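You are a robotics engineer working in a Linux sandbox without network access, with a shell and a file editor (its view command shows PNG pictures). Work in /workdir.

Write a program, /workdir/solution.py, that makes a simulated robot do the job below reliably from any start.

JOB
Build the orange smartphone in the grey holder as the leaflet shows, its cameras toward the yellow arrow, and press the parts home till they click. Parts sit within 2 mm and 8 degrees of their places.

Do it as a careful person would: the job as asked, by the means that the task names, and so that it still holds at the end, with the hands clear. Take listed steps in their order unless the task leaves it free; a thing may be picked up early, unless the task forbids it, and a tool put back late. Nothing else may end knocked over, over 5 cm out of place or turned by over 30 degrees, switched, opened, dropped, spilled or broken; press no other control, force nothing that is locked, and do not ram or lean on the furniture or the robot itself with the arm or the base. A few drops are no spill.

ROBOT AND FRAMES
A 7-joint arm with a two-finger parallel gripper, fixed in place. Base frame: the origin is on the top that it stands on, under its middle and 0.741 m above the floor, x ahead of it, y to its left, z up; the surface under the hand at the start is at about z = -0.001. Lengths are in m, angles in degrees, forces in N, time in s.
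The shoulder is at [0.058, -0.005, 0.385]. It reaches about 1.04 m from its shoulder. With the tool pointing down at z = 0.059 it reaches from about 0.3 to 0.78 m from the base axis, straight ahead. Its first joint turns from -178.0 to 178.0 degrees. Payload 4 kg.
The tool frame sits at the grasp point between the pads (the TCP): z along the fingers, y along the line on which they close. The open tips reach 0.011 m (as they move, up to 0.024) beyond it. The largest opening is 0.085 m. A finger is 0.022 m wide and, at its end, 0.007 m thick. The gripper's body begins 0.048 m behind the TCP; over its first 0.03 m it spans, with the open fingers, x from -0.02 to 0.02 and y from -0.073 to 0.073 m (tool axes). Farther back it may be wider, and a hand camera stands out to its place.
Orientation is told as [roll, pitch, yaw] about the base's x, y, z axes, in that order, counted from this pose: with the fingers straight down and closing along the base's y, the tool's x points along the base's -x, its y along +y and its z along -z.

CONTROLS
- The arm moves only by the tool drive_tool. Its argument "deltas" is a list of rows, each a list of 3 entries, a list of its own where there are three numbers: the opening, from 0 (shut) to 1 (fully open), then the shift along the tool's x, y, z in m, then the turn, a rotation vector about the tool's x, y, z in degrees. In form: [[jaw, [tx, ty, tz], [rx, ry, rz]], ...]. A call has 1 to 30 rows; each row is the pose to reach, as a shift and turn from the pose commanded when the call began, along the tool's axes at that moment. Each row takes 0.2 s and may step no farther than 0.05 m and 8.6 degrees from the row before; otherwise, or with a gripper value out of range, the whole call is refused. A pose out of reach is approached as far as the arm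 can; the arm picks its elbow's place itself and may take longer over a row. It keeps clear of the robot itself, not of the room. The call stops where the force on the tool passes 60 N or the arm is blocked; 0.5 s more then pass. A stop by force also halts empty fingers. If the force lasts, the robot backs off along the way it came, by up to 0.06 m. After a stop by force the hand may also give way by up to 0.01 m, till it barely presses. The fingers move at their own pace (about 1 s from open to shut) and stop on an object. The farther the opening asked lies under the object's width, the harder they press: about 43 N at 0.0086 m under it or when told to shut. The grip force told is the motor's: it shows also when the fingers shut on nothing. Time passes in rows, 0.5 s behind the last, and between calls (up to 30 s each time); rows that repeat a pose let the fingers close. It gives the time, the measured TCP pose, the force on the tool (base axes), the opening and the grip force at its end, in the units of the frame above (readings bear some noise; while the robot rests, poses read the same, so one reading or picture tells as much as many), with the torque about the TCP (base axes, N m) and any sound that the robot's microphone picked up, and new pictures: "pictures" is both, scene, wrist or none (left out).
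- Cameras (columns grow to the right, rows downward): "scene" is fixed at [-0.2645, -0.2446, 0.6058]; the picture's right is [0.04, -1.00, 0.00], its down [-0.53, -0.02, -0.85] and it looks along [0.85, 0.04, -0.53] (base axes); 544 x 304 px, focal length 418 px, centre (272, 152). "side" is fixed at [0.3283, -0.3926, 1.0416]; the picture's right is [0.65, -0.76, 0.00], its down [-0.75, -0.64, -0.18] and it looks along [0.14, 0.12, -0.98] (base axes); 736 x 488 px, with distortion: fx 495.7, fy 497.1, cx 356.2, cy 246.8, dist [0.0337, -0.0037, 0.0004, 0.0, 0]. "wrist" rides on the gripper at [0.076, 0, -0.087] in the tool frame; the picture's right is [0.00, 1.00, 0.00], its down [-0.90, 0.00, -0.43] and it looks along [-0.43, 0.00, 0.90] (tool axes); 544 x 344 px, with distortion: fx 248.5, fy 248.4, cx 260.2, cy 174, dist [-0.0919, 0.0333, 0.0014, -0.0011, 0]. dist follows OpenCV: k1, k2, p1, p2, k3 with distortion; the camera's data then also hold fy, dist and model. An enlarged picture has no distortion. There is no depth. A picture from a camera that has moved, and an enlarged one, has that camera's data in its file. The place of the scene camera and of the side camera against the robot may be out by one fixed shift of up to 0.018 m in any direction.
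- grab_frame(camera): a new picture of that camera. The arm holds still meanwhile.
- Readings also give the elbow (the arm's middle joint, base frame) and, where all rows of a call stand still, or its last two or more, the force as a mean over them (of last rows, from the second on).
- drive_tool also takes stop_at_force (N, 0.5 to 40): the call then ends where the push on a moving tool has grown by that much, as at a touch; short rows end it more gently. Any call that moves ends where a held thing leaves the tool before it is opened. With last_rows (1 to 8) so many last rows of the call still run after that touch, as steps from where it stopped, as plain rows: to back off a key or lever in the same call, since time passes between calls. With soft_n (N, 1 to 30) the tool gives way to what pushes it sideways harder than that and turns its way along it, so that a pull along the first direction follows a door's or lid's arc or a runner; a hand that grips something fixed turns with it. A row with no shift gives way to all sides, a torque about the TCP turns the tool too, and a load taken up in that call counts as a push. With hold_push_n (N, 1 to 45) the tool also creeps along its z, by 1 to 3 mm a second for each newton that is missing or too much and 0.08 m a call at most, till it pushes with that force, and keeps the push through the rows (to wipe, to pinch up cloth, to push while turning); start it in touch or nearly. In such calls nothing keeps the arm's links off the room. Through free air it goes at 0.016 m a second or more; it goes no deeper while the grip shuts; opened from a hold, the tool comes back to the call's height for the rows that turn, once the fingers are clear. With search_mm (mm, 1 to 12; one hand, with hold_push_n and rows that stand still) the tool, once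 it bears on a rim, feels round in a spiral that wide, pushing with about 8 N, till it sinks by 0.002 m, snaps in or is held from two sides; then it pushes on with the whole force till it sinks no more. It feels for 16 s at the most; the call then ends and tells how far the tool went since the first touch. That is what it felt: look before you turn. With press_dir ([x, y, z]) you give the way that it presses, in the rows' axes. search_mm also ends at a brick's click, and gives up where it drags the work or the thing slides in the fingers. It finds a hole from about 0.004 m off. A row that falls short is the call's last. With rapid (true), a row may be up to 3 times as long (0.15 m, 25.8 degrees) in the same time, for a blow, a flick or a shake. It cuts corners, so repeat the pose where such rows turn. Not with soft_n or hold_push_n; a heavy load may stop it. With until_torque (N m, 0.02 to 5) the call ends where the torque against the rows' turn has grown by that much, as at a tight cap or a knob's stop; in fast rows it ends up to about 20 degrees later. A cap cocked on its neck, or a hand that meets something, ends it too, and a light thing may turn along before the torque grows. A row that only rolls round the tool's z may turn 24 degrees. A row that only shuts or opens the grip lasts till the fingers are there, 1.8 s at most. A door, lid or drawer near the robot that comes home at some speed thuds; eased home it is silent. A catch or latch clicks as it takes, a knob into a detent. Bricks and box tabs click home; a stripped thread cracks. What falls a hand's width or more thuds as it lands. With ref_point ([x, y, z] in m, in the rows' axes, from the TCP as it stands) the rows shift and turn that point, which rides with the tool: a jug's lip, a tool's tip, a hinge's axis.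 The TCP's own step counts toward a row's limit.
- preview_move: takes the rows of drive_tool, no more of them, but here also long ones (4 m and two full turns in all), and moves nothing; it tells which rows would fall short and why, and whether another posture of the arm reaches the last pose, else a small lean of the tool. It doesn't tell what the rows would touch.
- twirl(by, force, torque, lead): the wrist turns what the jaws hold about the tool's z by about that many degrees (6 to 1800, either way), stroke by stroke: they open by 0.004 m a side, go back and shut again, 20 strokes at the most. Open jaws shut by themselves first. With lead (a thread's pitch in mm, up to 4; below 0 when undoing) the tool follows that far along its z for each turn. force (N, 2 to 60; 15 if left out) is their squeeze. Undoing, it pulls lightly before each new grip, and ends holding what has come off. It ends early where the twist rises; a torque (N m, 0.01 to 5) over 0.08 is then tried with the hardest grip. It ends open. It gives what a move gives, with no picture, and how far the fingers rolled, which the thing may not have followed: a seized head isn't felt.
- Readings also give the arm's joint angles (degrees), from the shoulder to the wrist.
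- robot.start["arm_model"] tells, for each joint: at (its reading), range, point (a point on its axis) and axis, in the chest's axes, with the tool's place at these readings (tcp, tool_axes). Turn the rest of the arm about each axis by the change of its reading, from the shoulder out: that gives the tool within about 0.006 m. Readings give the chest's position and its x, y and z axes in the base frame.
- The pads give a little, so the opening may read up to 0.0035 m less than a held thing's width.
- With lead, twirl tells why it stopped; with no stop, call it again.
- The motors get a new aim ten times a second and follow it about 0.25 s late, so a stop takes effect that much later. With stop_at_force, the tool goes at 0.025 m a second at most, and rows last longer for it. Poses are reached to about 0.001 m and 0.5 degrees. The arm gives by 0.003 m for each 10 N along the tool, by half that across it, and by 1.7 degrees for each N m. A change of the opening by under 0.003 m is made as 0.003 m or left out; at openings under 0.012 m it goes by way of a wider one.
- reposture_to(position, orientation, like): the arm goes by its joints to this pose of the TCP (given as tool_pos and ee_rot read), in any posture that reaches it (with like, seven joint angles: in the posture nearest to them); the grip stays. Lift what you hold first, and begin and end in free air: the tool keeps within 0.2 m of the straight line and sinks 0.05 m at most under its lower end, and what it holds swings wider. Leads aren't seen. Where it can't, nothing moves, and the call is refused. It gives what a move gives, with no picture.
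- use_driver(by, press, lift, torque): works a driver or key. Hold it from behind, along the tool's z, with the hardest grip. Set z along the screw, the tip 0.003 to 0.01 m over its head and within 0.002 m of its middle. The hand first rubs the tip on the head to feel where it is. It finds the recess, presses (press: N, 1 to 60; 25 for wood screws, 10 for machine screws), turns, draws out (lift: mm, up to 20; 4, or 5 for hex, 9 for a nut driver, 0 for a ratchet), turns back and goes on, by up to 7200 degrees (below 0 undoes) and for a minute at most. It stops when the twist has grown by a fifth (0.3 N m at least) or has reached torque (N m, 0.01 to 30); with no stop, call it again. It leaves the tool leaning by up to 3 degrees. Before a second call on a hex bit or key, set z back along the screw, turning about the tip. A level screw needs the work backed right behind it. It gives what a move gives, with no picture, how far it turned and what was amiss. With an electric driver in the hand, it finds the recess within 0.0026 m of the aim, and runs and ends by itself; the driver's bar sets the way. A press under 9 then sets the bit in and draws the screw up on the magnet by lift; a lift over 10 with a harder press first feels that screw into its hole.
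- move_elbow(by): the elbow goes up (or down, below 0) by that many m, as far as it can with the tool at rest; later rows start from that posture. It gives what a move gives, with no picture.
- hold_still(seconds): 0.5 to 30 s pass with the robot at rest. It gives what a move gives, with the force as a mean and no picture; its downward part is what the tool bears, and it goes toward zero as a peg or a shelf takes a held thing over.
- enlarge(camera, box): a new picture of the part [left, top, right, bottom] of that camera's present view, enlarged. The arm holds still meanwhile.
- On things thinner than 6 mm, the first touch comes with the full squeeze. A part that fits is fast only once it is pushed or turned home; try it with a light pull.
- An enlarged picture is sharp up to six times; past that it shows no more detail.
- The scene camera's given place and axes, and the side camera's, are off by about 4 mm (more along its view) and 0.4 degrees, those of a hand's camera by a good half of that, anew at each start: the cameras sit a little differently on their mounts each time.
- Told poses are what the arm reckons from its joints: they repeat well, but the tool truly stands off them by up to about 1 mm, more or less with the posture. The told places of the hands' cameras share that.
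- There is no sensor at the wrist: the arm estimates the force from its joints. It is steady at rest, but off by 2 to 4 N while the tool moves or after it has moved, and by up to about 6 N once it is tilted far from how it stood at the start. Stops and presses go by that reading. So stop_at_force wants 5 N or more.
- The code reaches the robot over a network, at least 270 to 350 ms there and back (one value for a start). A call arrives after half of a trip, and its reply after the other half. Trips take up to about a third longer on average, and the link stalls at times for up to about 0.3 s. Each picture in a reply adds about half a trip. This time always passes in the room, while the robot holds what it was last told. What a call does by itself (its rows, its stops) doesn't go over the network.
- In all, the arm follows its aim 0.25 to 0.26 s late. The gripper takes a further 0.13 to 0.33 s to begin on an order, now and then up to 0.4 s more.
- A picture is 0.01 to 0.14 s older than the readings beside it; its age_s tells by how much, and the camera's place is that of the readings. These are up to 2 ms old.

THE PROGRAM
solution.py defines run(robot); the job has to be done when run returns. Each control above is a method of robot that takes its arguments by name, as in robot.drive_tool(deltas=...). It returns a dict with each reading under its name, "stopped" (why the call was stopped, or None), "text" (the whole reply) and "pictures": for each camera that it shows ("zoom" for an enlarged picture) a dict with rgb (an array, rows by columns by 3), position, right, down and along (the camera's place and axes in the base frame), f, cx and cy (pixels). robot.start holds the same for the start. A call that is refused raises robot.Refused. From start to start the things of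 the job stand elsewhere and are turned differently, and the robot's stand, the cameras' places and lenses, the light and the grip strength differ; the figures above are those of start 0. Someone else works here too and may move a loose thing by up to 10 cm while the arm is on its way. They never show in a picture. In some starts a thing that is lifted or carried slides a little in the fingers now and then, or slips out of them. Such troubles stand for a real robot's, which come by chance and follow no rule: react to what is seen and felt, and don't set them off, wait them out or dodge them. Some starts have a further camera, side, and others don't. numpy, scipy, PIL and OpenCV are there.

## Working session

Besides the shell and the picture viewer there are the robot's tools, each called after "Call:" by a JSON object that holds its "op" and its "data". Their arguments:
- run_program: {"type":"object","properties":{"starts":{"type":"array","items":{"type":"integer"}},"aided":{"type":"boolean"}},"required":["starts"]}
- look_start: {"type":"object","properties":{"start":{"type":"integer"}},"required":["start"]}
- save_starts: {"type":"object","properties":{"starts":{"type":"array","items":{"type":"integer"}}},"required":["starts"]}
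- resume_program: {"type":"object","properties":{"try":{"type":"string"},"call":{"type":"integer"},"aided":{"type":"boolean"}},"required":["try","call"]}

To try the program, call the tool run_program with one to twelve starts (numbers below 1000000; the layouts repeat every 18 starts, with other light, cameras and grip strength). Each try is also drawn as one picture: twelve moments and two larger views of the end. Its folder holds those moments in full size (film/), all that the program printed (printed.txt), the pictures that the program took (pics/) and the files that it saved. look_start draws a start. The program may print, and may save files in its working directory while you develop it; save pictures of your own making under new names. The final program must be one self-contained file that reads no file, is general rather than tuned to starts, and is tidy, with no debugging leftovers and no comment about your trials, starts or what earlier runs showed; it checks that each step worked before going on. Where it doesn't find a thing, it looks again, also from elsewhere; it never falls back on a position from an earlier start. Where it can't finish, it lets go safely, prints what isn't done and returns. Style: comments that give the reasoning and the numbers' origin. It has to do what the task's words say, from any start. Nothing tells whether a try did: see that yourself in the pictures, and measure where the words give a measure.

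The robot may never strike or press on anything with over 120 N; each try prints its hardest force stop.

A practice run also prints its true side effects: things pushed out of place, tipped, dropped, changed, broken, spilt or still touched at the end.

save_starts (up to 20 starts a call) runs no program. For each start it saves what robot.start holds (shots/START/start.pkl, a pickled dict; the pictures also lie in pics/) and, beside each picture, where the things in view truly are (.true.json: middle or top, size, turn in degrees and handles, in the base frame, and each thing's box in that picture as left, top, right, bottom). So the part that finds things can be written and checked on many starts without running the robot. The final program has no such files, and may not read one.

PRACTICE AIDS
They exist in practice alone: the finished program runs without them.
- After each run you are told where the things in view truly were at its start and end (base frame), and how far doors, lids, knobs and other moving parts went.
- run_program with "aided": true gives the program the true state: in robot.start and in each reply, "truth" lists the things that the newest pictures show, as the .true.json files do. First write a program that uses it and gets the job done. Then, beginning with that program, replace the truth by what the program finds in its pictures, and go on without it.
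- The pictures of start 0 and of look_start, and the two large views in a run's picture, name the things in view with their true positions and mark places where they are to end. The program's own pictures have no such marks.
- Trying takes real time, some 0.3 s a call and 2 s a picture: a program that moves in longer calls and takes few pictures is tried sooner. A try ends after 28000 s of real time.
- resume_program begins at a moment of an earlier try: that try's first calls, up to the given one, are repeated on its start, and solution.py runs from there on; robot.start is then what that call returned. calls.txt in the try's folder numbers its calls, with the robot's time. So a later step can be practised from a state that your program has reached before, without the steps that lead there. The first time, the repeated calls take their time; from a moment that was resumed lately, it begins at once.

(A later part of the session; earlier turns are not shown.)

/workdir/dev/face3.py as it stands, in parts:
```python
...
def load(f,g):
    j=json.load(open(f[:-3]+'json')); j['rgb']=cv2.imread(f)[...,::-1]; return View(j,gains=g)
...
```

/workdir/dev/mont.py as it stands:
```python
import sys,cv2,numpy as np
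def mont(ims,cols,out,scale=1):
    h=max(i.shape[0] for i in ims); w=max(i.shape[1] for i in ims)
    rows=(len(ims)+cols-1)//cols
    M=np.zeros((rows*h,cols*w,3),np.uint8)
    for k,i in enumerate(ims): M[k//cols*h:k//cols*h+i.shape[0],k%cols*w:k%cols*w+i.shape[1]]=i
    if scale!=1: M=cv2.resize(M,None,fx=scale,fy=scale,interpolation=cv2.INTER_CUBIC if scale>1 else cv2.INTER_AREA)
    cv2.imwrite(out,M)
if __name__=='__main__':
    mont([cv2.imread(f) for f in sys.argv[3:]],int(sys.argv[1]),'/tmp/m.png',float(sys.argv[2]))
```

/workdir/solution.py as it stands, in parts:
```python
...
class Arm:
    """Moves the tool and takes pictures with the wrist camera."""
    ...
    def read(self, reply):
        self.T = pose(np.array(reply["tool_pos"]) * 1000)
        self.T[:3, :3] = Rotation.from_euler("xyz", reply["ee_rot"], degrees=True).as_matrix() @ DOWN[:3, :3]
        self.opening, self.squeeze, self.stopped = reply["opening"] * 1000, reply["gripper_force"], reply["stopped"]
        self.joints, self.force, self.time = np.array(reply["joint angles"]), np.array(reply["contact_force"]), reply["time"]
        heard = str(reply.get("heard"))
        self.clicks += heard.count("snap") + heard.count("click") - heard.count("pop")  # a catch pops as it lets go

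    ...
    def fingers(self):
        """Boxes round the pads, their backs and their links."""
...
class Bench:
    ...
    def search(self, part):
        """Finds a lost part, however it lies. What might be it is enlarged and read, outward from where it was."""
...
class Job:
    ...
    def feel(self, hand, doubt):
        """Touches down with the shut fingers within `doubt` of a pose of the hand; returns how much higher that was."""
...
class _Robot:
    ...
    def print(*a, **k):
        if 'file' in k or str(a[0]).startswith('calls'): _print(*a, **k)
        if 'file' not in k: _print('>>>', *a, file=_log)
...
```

```bash
cd /workdir; sed -n '/====== frame call 73/,/====== frame call 98/p' runs/098_start165/log.txt | cut -c1-230; grep -n "RES feel\|RES survey\|RES examine\|>>>" runs/098_start165/log.txt | head -12 | cut -c1-200; echo; sed -n '/====== orange cover call 75/,$p' runs/098_start169/log.txt | head -32 | cut -c1-230
```

```text
   # RES ====== frame call 73 real 91
   # RES plan frame 0 [320.84, 202.13, -0.23, -116.36, 0.0] ('w', 59, 'yaw', 90, 'shift', 0.0, 'lean', 0, 'foot 0', 'turn', 0, 'doubts', 0)
74 drive<follow<travel<travel<approach<pick 20  t 119.5 [321.2, 202.1, 65.0] [0.1, 0.0, -26.6] F [-0.3, -0.9, 0.2] o 84.7 0.0 [36, 44, -1, 129, 8, 7, 108]  
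75 look<_look2<examine<g<approach<pick<fit_part {'box': [75, 58, 413, 271]}
   # readings 75 [(0.89, 0, '[312.52, 214.65, 3.34, -116.38, 0.7]'), (0.89, 0, '[312.52, 214.65, 3.34, -116.38, 0.69]')]
   # fit examine frame [75] [312.38, 214.75, 3.8, -116.4, 0.27] d [-0.03 -0.17  0.46] [ 0.27 -0.01 -0.01] share 0.93
   # RES examine 75 0 [312.38, 214.75, 3.8, -116.4, 0.0]
   # RES plan frame 0 [312.38, 214.75, 3.8, -116.4, 0.0] ('w', 59, 'yaw', 90, 'shift', 0.0, 'lean', 0, 'foot 0', 'turn', 0, 'doubts', 0)
76 drive<follow<pick<fit_part<_fp_x2<_fp2 7  t 122.9 [312.4, 214.2, 25.3] [0.0, 0.1, -26.2] F [-0.2, -2.1, -0.5] o 64.0 0.3   
77 drive<touch<pick<fit_part<_fp_x2<_fp2 22 {'stop_at_force': 6.0} t 125.9 [311.9, 213.7, 18.3] [-0.2, 0.1, -26.2] F [-0.6, -2.3, 1.1] o 64.0 0.6  row 11: the force on the tool changed b 
78 drive<jog<settle<pick<fit_part<_fp_x2 8  t 128.3 [312.8, 215.4, 20.6] [-0.2, 0.1, -26.2] F [0.9, -1.0, 1.0] o 64.0 1.0   
79 drive<jog<settle<pick<fit_part<_fp_x2 8  t 130.7 [312.8, 215.8, 20.8] [-0.1, 0.1, -26.2] F [0.6, -0.6, 0.4] o 64.0 0.3   
80 drive<jog<settle<pick<fit_part<_fp_x2 8  t 133.2 [313.4, 213.9, 20.0] [-0.2, 0.1, -26.2] F [0.3, -0.3, 0.6] o 64.0 0.9   
81 drive<jog<settle<pick<fit_part<_fp_x2 8  t 135.6 [312.2, 214.3, 20.8] [-0.1, 0.1, -26.2] F [1.0, -0.4, -0.4] o 64.0 0.2   
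82 drive<jog<settle<pick<fit_part<_fp_x2 6  t 137.6 [312.2, 214.2, 20.5] [-0.2, 0.1, -26.2] F [1.0, -0.4, 1.5] o 64.0 0.7   
83 drive<grip<pick<fit_part<_fp_x2<_fp2 1  t 139.2 [311.7, 213.4, 20.7] [-0.5, 0.1, -26.2] F [0.1, -2.8, 3.1] o 61.6 2.4   
84 drive<grip<pick<fit_part<_fp_x2<_fp2 1  t 140.6 [309.9, 209.9, 22.4] [-1.1, 0.2, -26.3] F [-2.1, -7.3, 7.6] o 51.9 5.9   
>>> the fingers missed the frame
85 drive<grip<recover<attempt<build<run 1  t 142.8 [310.0, 210.0, 23.5] [-1.5, 0.2, -26.2] F [-0.5, 0.2, -1.7] o 63.6 0.0   
86 drive<follow<move<recover<attempt<build 5  t 144.6 [311.8, 213.8, 61.7] [-0.3, -0.1, -26.2] F [-2.8, 0.1, -0.3] o 63.6 0.0   
87 drive<follow<move<recover<attempt<build 4  t 146.2 [309.5, 210.0, 64.8] [-1.5, 0.5, -26.2] F [-2.3, 0.3, -0.3] o 63.6 0.0   
   # RES ====== frame call 87 real 118
   # RES plan frame 0 [312.38, 214.75, 3.8, -116.4, 0.0] ('w', 59, 'yaw', 90, 'shift', 22.0, 'lean', 0, 'foot 0', 'turn', 0, 'doubts', 0)
88 drive<follow<travel<travel<approach<pick 6  t 148.9 [332.2, 204.2, 65.3] [0.0, -0.1, -26.7] F [-1.9, -0.2, 0.4] o 85.1 0.0 [35, 44, -2, 127, 10, 8, 106]  
89 look<_look2<examine<g<approach<pick<fit_part {'box': [50, 8, 438, 254]}
   # readings 89 [(0.88, 0, '[310.45, 210.26, 3.44, -116.3, 0.66]'), (0.88, 0, '[310.45, 210.26, 3.44, -116.3, 0.66]')]
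   # fit examine frame [89] [310.41, 210.31, 3.72, -116.34, 0.28] d [-0.03 -0.06  0.27] [ 0.28  0.02 -0.04] share 0.96
   # RES examine 89 0 [310.41, 210.31, 3.72, -116.34, 0.0]
   # RES plan frame 0 [310.41, 210.31, 3.72, -116.34, 0.0] ('w', 59, 'yaw', 90, 'shift', 22.0, 'lean', 0, 'foot 0', 'turn', 0, 'doubts', 0)
90 drive<follow<pick<fit_part<_fp_x2<_fp2 7  t 152.1 [330.4, 201.4, 25.3] [0.0, -0.1, -26.2] F [0.3, -1.5, 1.4] o 64.5 0.0   
91 drive<touch<pick<fit_part<_fp_x2<_fp2 22 {'stop_at_force': 6.0} t 155.4 [330.1, 200.5, 18.4] [-0.2, -0.2, -26.2] F [-0.6, -1.8, 2.0] o 64.5 0.7  row 12: the force on the tool changed b 
92 drive<jog<settle<pick<fit_part<_fp_x2 8  t 157.9 [330.1, 201.2, 19.8] [0.2, -0.1, -26.2] F [0.1, -1.9, 0.9] o 64.5 0.0   
93 drive<jog<settle<pick<fit_part<_fp_x2 8  t 160.3 [330.1, 200.6, 20.4] [0.2, -0.1, -26.2] F [-0.3, -1.1, 1.0] o 64.5 0.0   
94 drive<grip<pick<fit_part<_fp_x2<_fp2 1  t 161.9 [330.2, 200.7, 20.9] [0.2, -0.1, -26.2] F [-0.3, -1.0, 1.6] o 60.5 0.1   
95 drive<grip<pick<fit_part<_fp_x2<_fp2 1  t 163.3 [328.9, 198.1, 22.1] [-0.4, 0.1, -26.4] F [-3.2, -3.4, 7.5] o 51.3 3.8   
>>> the fingers missed the frame
96 drive<grip<recover<attempt<build<run 1  t 165.6 [328.9, 197.9, 22.8] [-0.7, 0.1, -26.4] F [-1.4, -0.3, 1.1] o 64.5 0.2   
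97 drive<follow<move<recover<attempt<build 5  t 167.4 [330.1, 200.0, 62.7] [0.3, 0.2, -26.4] F [-0.2, -0.7, -1.4] o 64.5 0.0   
98 drive<follow<move<recover<attempt<build 4  t 169.0 [329.3, 198.0, 65.4] [-0.7, 0.1, -26.4] F [-0.6, 0.9, -2.4] o 64.5 0.1   
   # RES ====== frame call 98 real 135
26:   # RES survey 25 missing [] cpu 6
33:   # RES examine 28 0 [320.65, 201.95, -0.44, -116.44, 0.0]
37:   # RES feel 31 z 6.36 off 4.40
42:   # RES examine 33 0 [320.84, 202.13, -0.23, -116.36, 0.0]
46:   # RES feel 36 z 17.16 off -1.71
85:   # RES survey 73 missing [] cpu 16
92:   # RES examine 75 0 [312.38, 214.75, 3.8, -116.4, 0.0]
103:>>> the fingers missed the frame
113:   # RES examine 89 0 [310.41, 210.31, 3.72, -116.34, 0.0]
121:>>> the fingers missed the frame
161:   # RES survey 133 missing [] cpu 23
167:   # RES examine 135 0 [314.66, 193.27, 3.76, -116.81, 0.0]

   # RES ====== orange cover call 75 real 105
   # RES plan orange cover 0 [833.15, -483.41, -2.24, 95.44, 0.0] ('w', 59, 'yaw', 90, 'shift', 44.0, 'lean', 55, 'foot 0', 'turn', 'tip55', 'doubts', 0)
76 drive<follow<travel<travel<approach<pick 28  t 135.1 [722.0, -439.3, 69.0] [-0.4, 16.6, -174.6] F [-0.3, -1.3, -0.6] o 85.2 0.1 [-40, 86, -12, 14, 0, 68, 45]  
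77 drive<follow<travel<travel<approach<pick 10  t 137.9 [782.5, -487.7, 69.9] [0.1, 55.1, -174.4] F [1.3, -0.5, -1.2] o 85.2 0.1 [-56, 92, -40, 30, -18, 36, 85]  
78 drive<follow<reposture<travel<travel<approach 11  t 140.8 [782.4, -488.5, 360.1] [0.1, 55.1, -174.4] F [0.2, -0.8, -0.7] o 85.2 0.1 [-54, 68, -33, 28, -16, 53, 62]  
79 reposture<travel<travel<approach<pick<fit_part<_fp_x2 0  t 143.6 [783.1, -487.8, 359.8] [0.0, 54.9, -174.6] F [1.7, -0.5, -1.1] o 85.2 0.0 [-48, 65, -2, 29, -48, 57, 70]  
80 drive<follow<move<travel<travel<approach 11  t 146.5 [783.2, -488.4, 69.8] [-0.1, 54.9, -174.6] F [-0.6, -0.5, -1.2] o 85.2 0.1 [-50, 89, -13, 30, -53, 41, 94]  
81 look<_look2<examine<g<approach<pick<fit_part {'box': [102, 119, 412, 315]}
   # readings 81 [(0.9, 0, '[833.36, -483.86, -3.29, 95.28, 0.29]'), (0.9, 0, '[833.36, -483.86, -3.29, 95.29, 0.29]')]
   # fit examine orange cover [81] [833.37, -483.87, -3.38, 95.29, 0.14] d [-0.   -0.01 -0.09] [ 0.14 -0.01  0.  ] share 0.98
   # RES examine 81 0 [832.89, -483.92, -2.24, 95.29, 0.0]
   # RES plan orange cover 0 [832.89, -483.92, -2.24, 95.29, 0.0] ('w', 59, 'yaw', 90, 'shift', 44.0, 'lean', 55, 'foot 0', 'turn', 'tip55', 'doubts', 0)
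82 drive<follow<pick<fit_part<_fp_x2<_fp2 7  t 149.6 [782.6, -488.5, 22.3] [0.2, 55.2, -174.4] F [-0.1, 0.3, -0.4] o 63.9 0.0   
83 drive<touch<pick<fit_part<_fp_x2<_fp2 22 {'stop_at_force': 6.0} t 153.1 [783.2, -489.6, 16.6] [0.0, 55.5, -174.5] F [0.8, -1.6, -0.9] o 63.9 0.0  row 13: the force on the tool changed b 
   # fit pick orange cover [81] [833.16, -483.87, -2.27, 95.26, 0.19] d [ 0.02 -0.26 -0.01] [ 0.19  0.   -0.03] share 0.91
84 drive<jog<settle<pick<fit_part<_fp_x2 8  t 155.5 [783.2, -487.4, 17.2] [0.2, 54.8, -174.6] F [-1.1, -0.7, -0.7] o 63.9 0.0   
85 drive<jog<settle<pick<fit_part<_fp_x2 8  t 157.9 [782.6, -488.7, 17.9] [-0.1, 55.0, -175.1] F [-1.2, 0.2, -1.3] o 63.9 0.0   
86 drive<grip<pick<fit_part<_fp_x2<_fp2 1  t 159.4 [782.6, -488.7, 17.8] [-0.1, 55.0, -175.1] F [-1.2, 0.2, -1.3] o 61.2 0.1   
87 drive<grip<pick<fit_part<_fp_x2<_fp2 1  t 160.8 [782.6, -488.7, 17.9] [-0.1, 55.0, -175.1] F [-1.4, 0.1, -1.1] o 58.8 32.3   
88 drive<pick<fit_part<_fp_x2<_fp2<attempt 10  t 163.6 [782.6, -489.3, 69.5] [-0.1, 55.0, -175.1] F [0.7, -0.6, -2.4] o 58.8 31.8   
>>> there is no room to lay the orange cover down
89 drive<follow<move<recover<attempt<build 4  t 171.6 [782.9, -489.2, 81.3] [-0.1, 55.0, -175.1] F [-0.7, 1.0, -1.9] o 58.8 32.6   
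90 drive<follow<move<recover<attempt<build 4  t 179.6 [782.4, -488.7, 93.5] [-0.1, 55.0, -175.1] F [-1.3, -1.6, -2.2] o 58.8 32.9   
>>> there is no room to lay the orange cover down
91 drive<follow<move<recover<attempt<build 4  t 187.9 [782.8, -489.1, 105.9] [-0.1, 55.0, -175.1] F [-0.5, -0.1, -0.1] o 58.8 32.5   
92 drive<follow<move<recover<attempt<build 4  t 196.2 [782.4, -489.2, 117.4] [-0.1, 55.0, -175.1] F [-1.8, -0.6, -2.1] o 58.8 32.4   
>>> there is no room to lay the orange cover down
93 drive<follow<move<recover<attempt<build 4  t 204.8 [782.0, -489.5, 130.1] [-0.1, 55.0, -175.1] F [-0.9, -1.9, -1.5] o 58.8 32.8   
94 drive<follow<move<recover<attempt<build 4  t 212.9 [782.7, -489.2, 141.4] [-0.1, 55.0, -175.1] F [-0.3, -0.5, -1.0] o 58.8 32.4   
>>> there is no room to lay the orange cover down
95 drive<follow<move<recover<attempt<build 4  t 221.2 [782.9, -488.7, 153.3] [-0.1, 55.0, -175.1] F [-1.2, -1.6, -2.9] o 58.8 32.1   
96 drive<follow<move<recover<attempt<build 4  t 230.2 [782.4, -489.4, 165.3] [-0.1, 55.0, -175.1] F [1.2, -2.3, -1.2] o 58.8 32.7   
```

```bash
cd /workdir && python3 - <<'E'
import cv2, numpy as np
ims=[]
for s in (163,164,165,167,169,171):
    im=cv2.imread(f'runs/098_start{s}/film.png')[600:1000,:1276].copy()
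    cv2.putText(im,str(s),(8,390),0,1,(0,255,255),2)
    ims.append(im)
m=np.vstack([np.hstack(ims[i:i+2]) for i in range(0,6,2)])
cv2.imwrite('/tmp/m.png',cv2.resize(m,None,fx=.78,fy=.78,interpolation=cv2.INTER_AREA))
E
```

```text
(no output)
```

View /tmp/m.png

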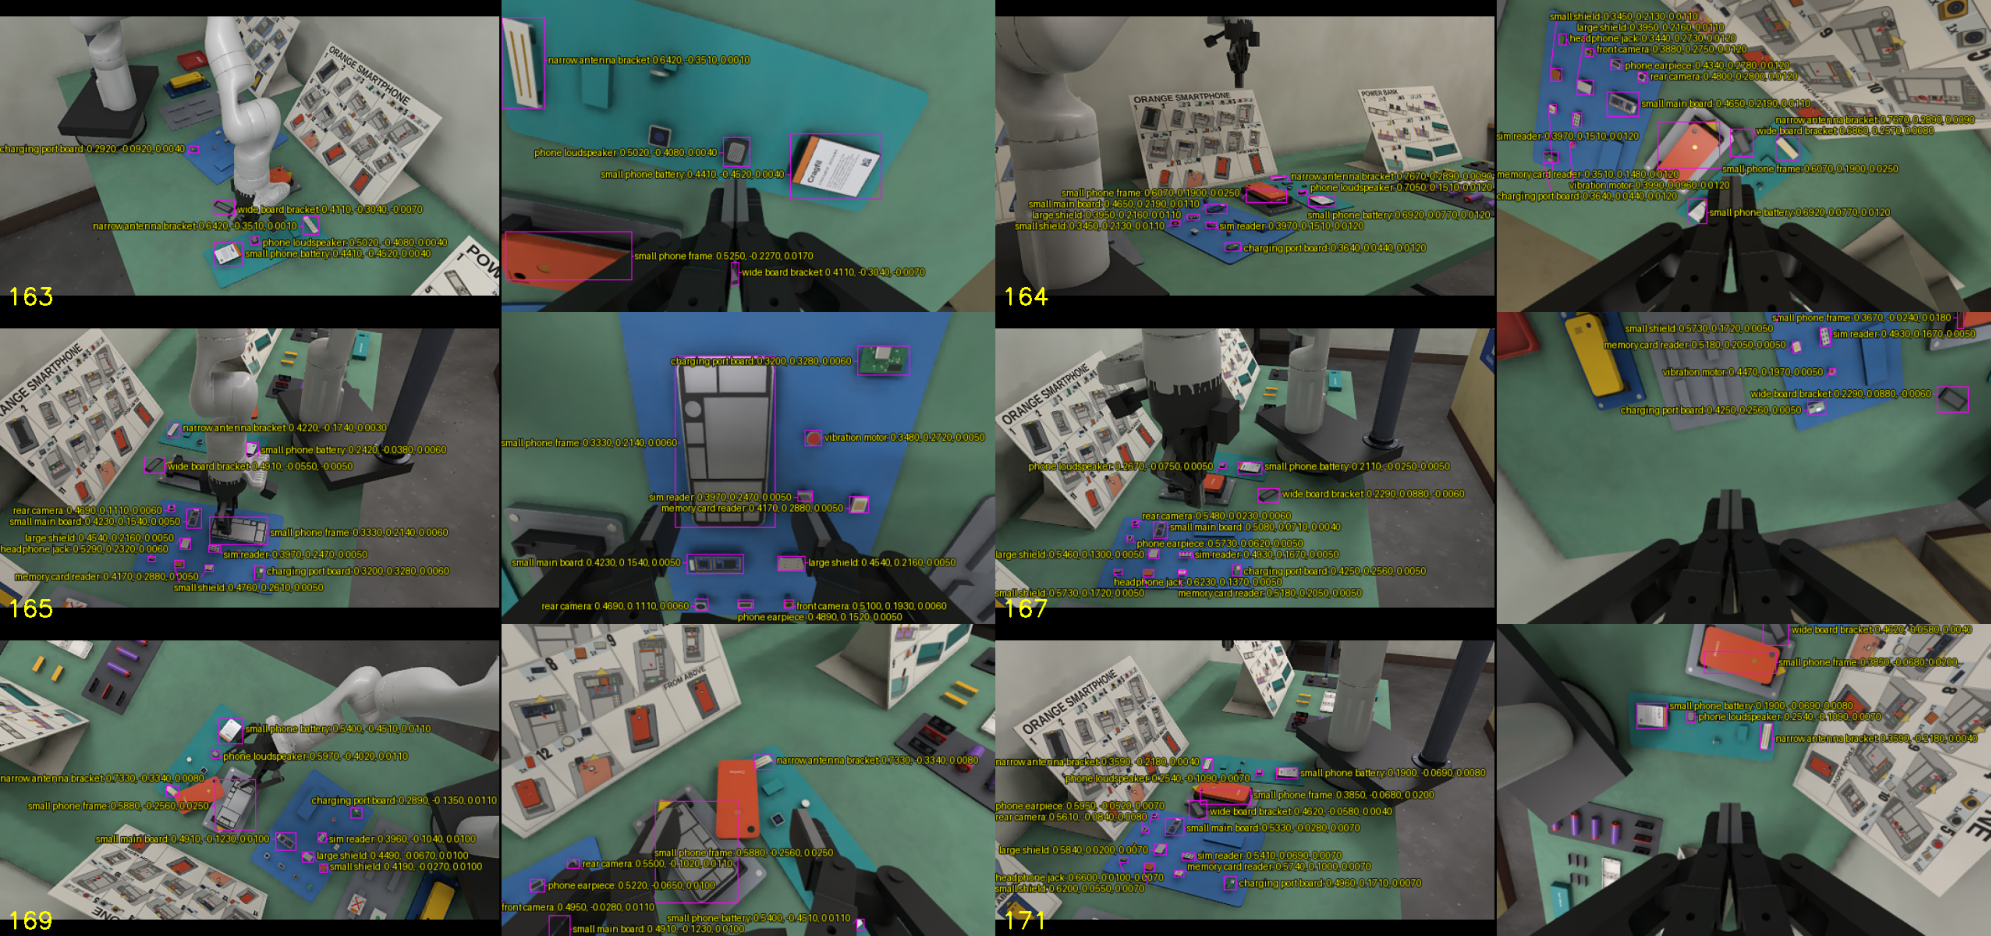

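```bash
cd /workdir && sed -n 26,48p runs/098_start165/log.txt | cut -c1-220; python3 - <<'E'
import glob,pickle,re,numpy as np
np.set_printoptions(precision=1,suppress=True)
exec(open('solution.py').read().split('# ---- experiment')[0])
for d in sorted(glob.glob('runs/098*')+glob.glob('runs/092*')):
    try:
        st=pickle.load(open(d+'/state/start.pk','rb')); s=pickle.load(open(sorted(glob.glob(d+'/state/*.pkl'))[0],'rb'))
    except Exception as e: continue
    class R: start=st
    a=Arm(R); log=open(d+'/log.txt').read()
    print(d[5:], 'told',a.mount[:3,3],'corr',(s['mount']-a.mount)[:3,3], re.findall(r'\((\d\.\d+), ',re.search(r'spot fingers.*',log)[0]), re.search(r'RES feel.*off (.*)',log)[1])
offs=[]
for f in glob.glob('runs/0[6-9]*/log.txt'):
    log=open(f).read(); m=re.search(r'RES feel.*off (.*)',log); k=re.search(r'spot fingers.*',log)
    if m and k: offs.append((float(m[1]),re.findall(r'\((\d\.\d+), ',k[0])[0],f[5:-8]))
offs.sort(); print(len(offs),offs[:5],offs[-6:]); print(sorted(offs,key=lambda o:o[1])[:8])
E
n=$(grep -o "spot fingers [0-9]*" runs/098_start165/log.txt | head -1 | cut -d' ' -f3); m=$(grep -o "spot fingers [0-9]*" runs/098_start168/log.txt | head -1 | cut -d' ' -f3); python3 dev/mont.py 2 1.7 runs/098_start165/v/$n.jpg runs/098_start168/v/$m.jpg
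```

```text
   # RES survey 25 missing [] cpu 6
26 drive<follow<travel<travel<prepare<_prep2 16  t 40.6 [312.8, 205.2, 66.6] [-0.3, 0.1, -141.0] F [0.3, -1.9, 1.2] o 0.0 26.0 [40, 44, 2, 130, -14, 6, 14]  
27 look<_look2<prepare<_prep2<attempt<<genexpr><build {'box': [207, 187, 314, 255]}
   # spot fingers 27 [(0.34, '[323.48, 206.86, 68.82, 20.43, 89.9]'), (0.28, '[314.0, 216.3, 67.13, 20.61, 89.9]')] 0.0s
28 look<_look2<examine<g<prepare<_prep2<attempt {'box': [84, 62, 410, 268]}
   # readings 28 [(0.67, 0, '[320.59, 201.86, -0.61, -116.53, 0.4]'), (0.67, 0, '[320.59, 201.87, -0.61, -116.53, 0.39]')]
   # fit examine frame [28] [320.65, 201.95, -0.44, -116.44, 0.13] d [-0.1   0.01  0.17] [-0.12 -0.05  0.09] share 0.84
   # RES examine 28 0 [320.65, 201.95, -0.44, -116.44, 0.0]
29 drive<follow<travel<travel<feel<g 6  t 45.7 [321.0, 201.7, 66.7] [0.1, 0.1, -141.0] F [-0.3, -1.5, -0.1] o 0.0 26.0 [39, 44, 2, 129, -13, 7, 14]  
30 drive<follow<move<travel<travel<feel 4  t 47.3 [319.8, 202.1, 31.8] [0.1, 0.1, -141.0] F [-0.9, -2.5, 0.1] o 0.0 26.4 [38, 50, 0, 129, -13, 1, 14]  
31 drive<touch<feel<g<prepare<_prep2 17 {'stop_at_force': 6.0} t 49.2 [320.7, 202.2, 29.9] [0.1, 0.1, -141.0] F [-0.8, -2.1, 1.1] o 0.0 30.4  row 6: the force on the tool changed by 
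   # RES feel 31 z 6.36 off 4.40
32 drive<rise<prepare<_prep2<attempt<<genexpr> 5  t 51.0 [320.4, 202.1, 41.4] [0.1, 0.1, -141.0] F [-0.1, -0.9, -1.1] o 0.0 26.3   
33 look<_look2<examine<g<prepare<_prep2<attempt {'box': [60, 63, 425, 294]}
   # readings 33 [(0.7, 0, '[320.74, 202.02, -0.42, -116.47, 0.5]'), (0.7, 0, '[320.74, 202.03, -0.42, -116.47, 0.5]')]
   # fit examine frame [33] [320.84, 202.13, -0.23, -116.36, 0.16] d [-0.13  0.04  0.18] [-0.16 -0.01  0.11] share 0.87
   # RES examine 33 0 [320.84, 202.13, -0.23, -116.36, 0.0]
34 drive<follow<travel<travel<feel<g 12  t 57.0 [389.4, 14.0, 67.0] [0.0, -0.1, -177.4] F [-0.4, -0.8, 0.7] o 0.0 26.2 [4, 44, 3, 129, -14, 7, 15]  
35 drive<follow<move<travel<travel<feel 4  t 58.6 [389.3, 14.2, 56.8] [0.0, -0.1, -177.9] F [0.4, -0.4, -0.1] o 0.0 26.5 [4, 46, 2, 129, -15, 6, 15]  
36 drive<touch<feel<g<prepare<_prep2 30 {'stop_at_force': 6.0} t 63.2 [389.8, 13.8, 40.7] [0.0, -0.1, -177.9] F [1.3, 0.4, 0.3] o 0.0 26.0  row 19: the force on the tool changed b 
   # RES feel 36 z 17.16 off -1.71
37 drive<follow<move<prepare<_prep2<attempt 6  t 65.2 [359.5, 13.0, 150.7] [0.0, -0.1, -177.9] F [-1.3, -0.9, -1.3] o 0.0 26.4   
38 look<_look2<prepare<_prep2<attempt<<genexpr><build {'box': [0, 0, 544, 344]}
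098_start163 told [ 74.5  -0.6 -88.2] corr [-0.2  1.6  3. ] ['0.83', '0.32'] 0.54
098_start164 told [ 74.6  -0.6 -88.2] corr [ 2.3  1.8 -5.5] ['0.86', '0.4'] 0.06
098_start165 told [ 74.4  -0.4 -88. ] corr [ 6.3  8.2 -0.1] ['0.34', '0.28'] 4.40
098_start167 told [ 74.5  -0.4 -88. ] corr [ 1.4  1.9 -1.9] ['0.82', '0.47'] 0.32
098_start168 told [ 74.6  -0.6 -88.2] corr [-2.   1.7  1. ] ['0.8', '0.44'] -0.13
098_start169 told [ 74.4  -0.5 -88. ] corr [1.  1.7 1. ] ['0.83', '0.28'] 0.07
098_start170 told [ 74.5  -0.3 -88.1] corr [2.7 1.5 2.6] ['0.73', '0.35'] 2.33
098_start171 told [ 74.5  -0.5 -88.3] corr [ 1.5  1.6 -0.2] ['0.8', '0.49'] 0.53
123 [(-1.52, '0.73', '086_start143'), (-1.49, '0.69', '082_start96'), (-1.46, '0.66', '082_start89'), (-1.46, '0.76', '088_start147'), (-1.35, '0.71', '085_start127')] [(1.43, '0.82', '081_start86'), (1.79, '0.92', '083_start102'), (1.93, '0.85', '082_start98'), (2.33, '0.73', '098_start170'), (3.34, '0.65', '083_start105'), (4.4, '0.34', '098_start165')]
[(4.4, '0.34', '098_start165'), (3.34, '0.65', '083_start105'), (-1.46, '0.66', '082_start89'), (-1.29, '0.68', '084_start125'), (-0.85, '0.68', '086_start137'), (-1.49, '0.69', '082_start96'), (-1.35, '0.71', '085_start127'), (-1.16, '0.71', '086_start145')]
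```

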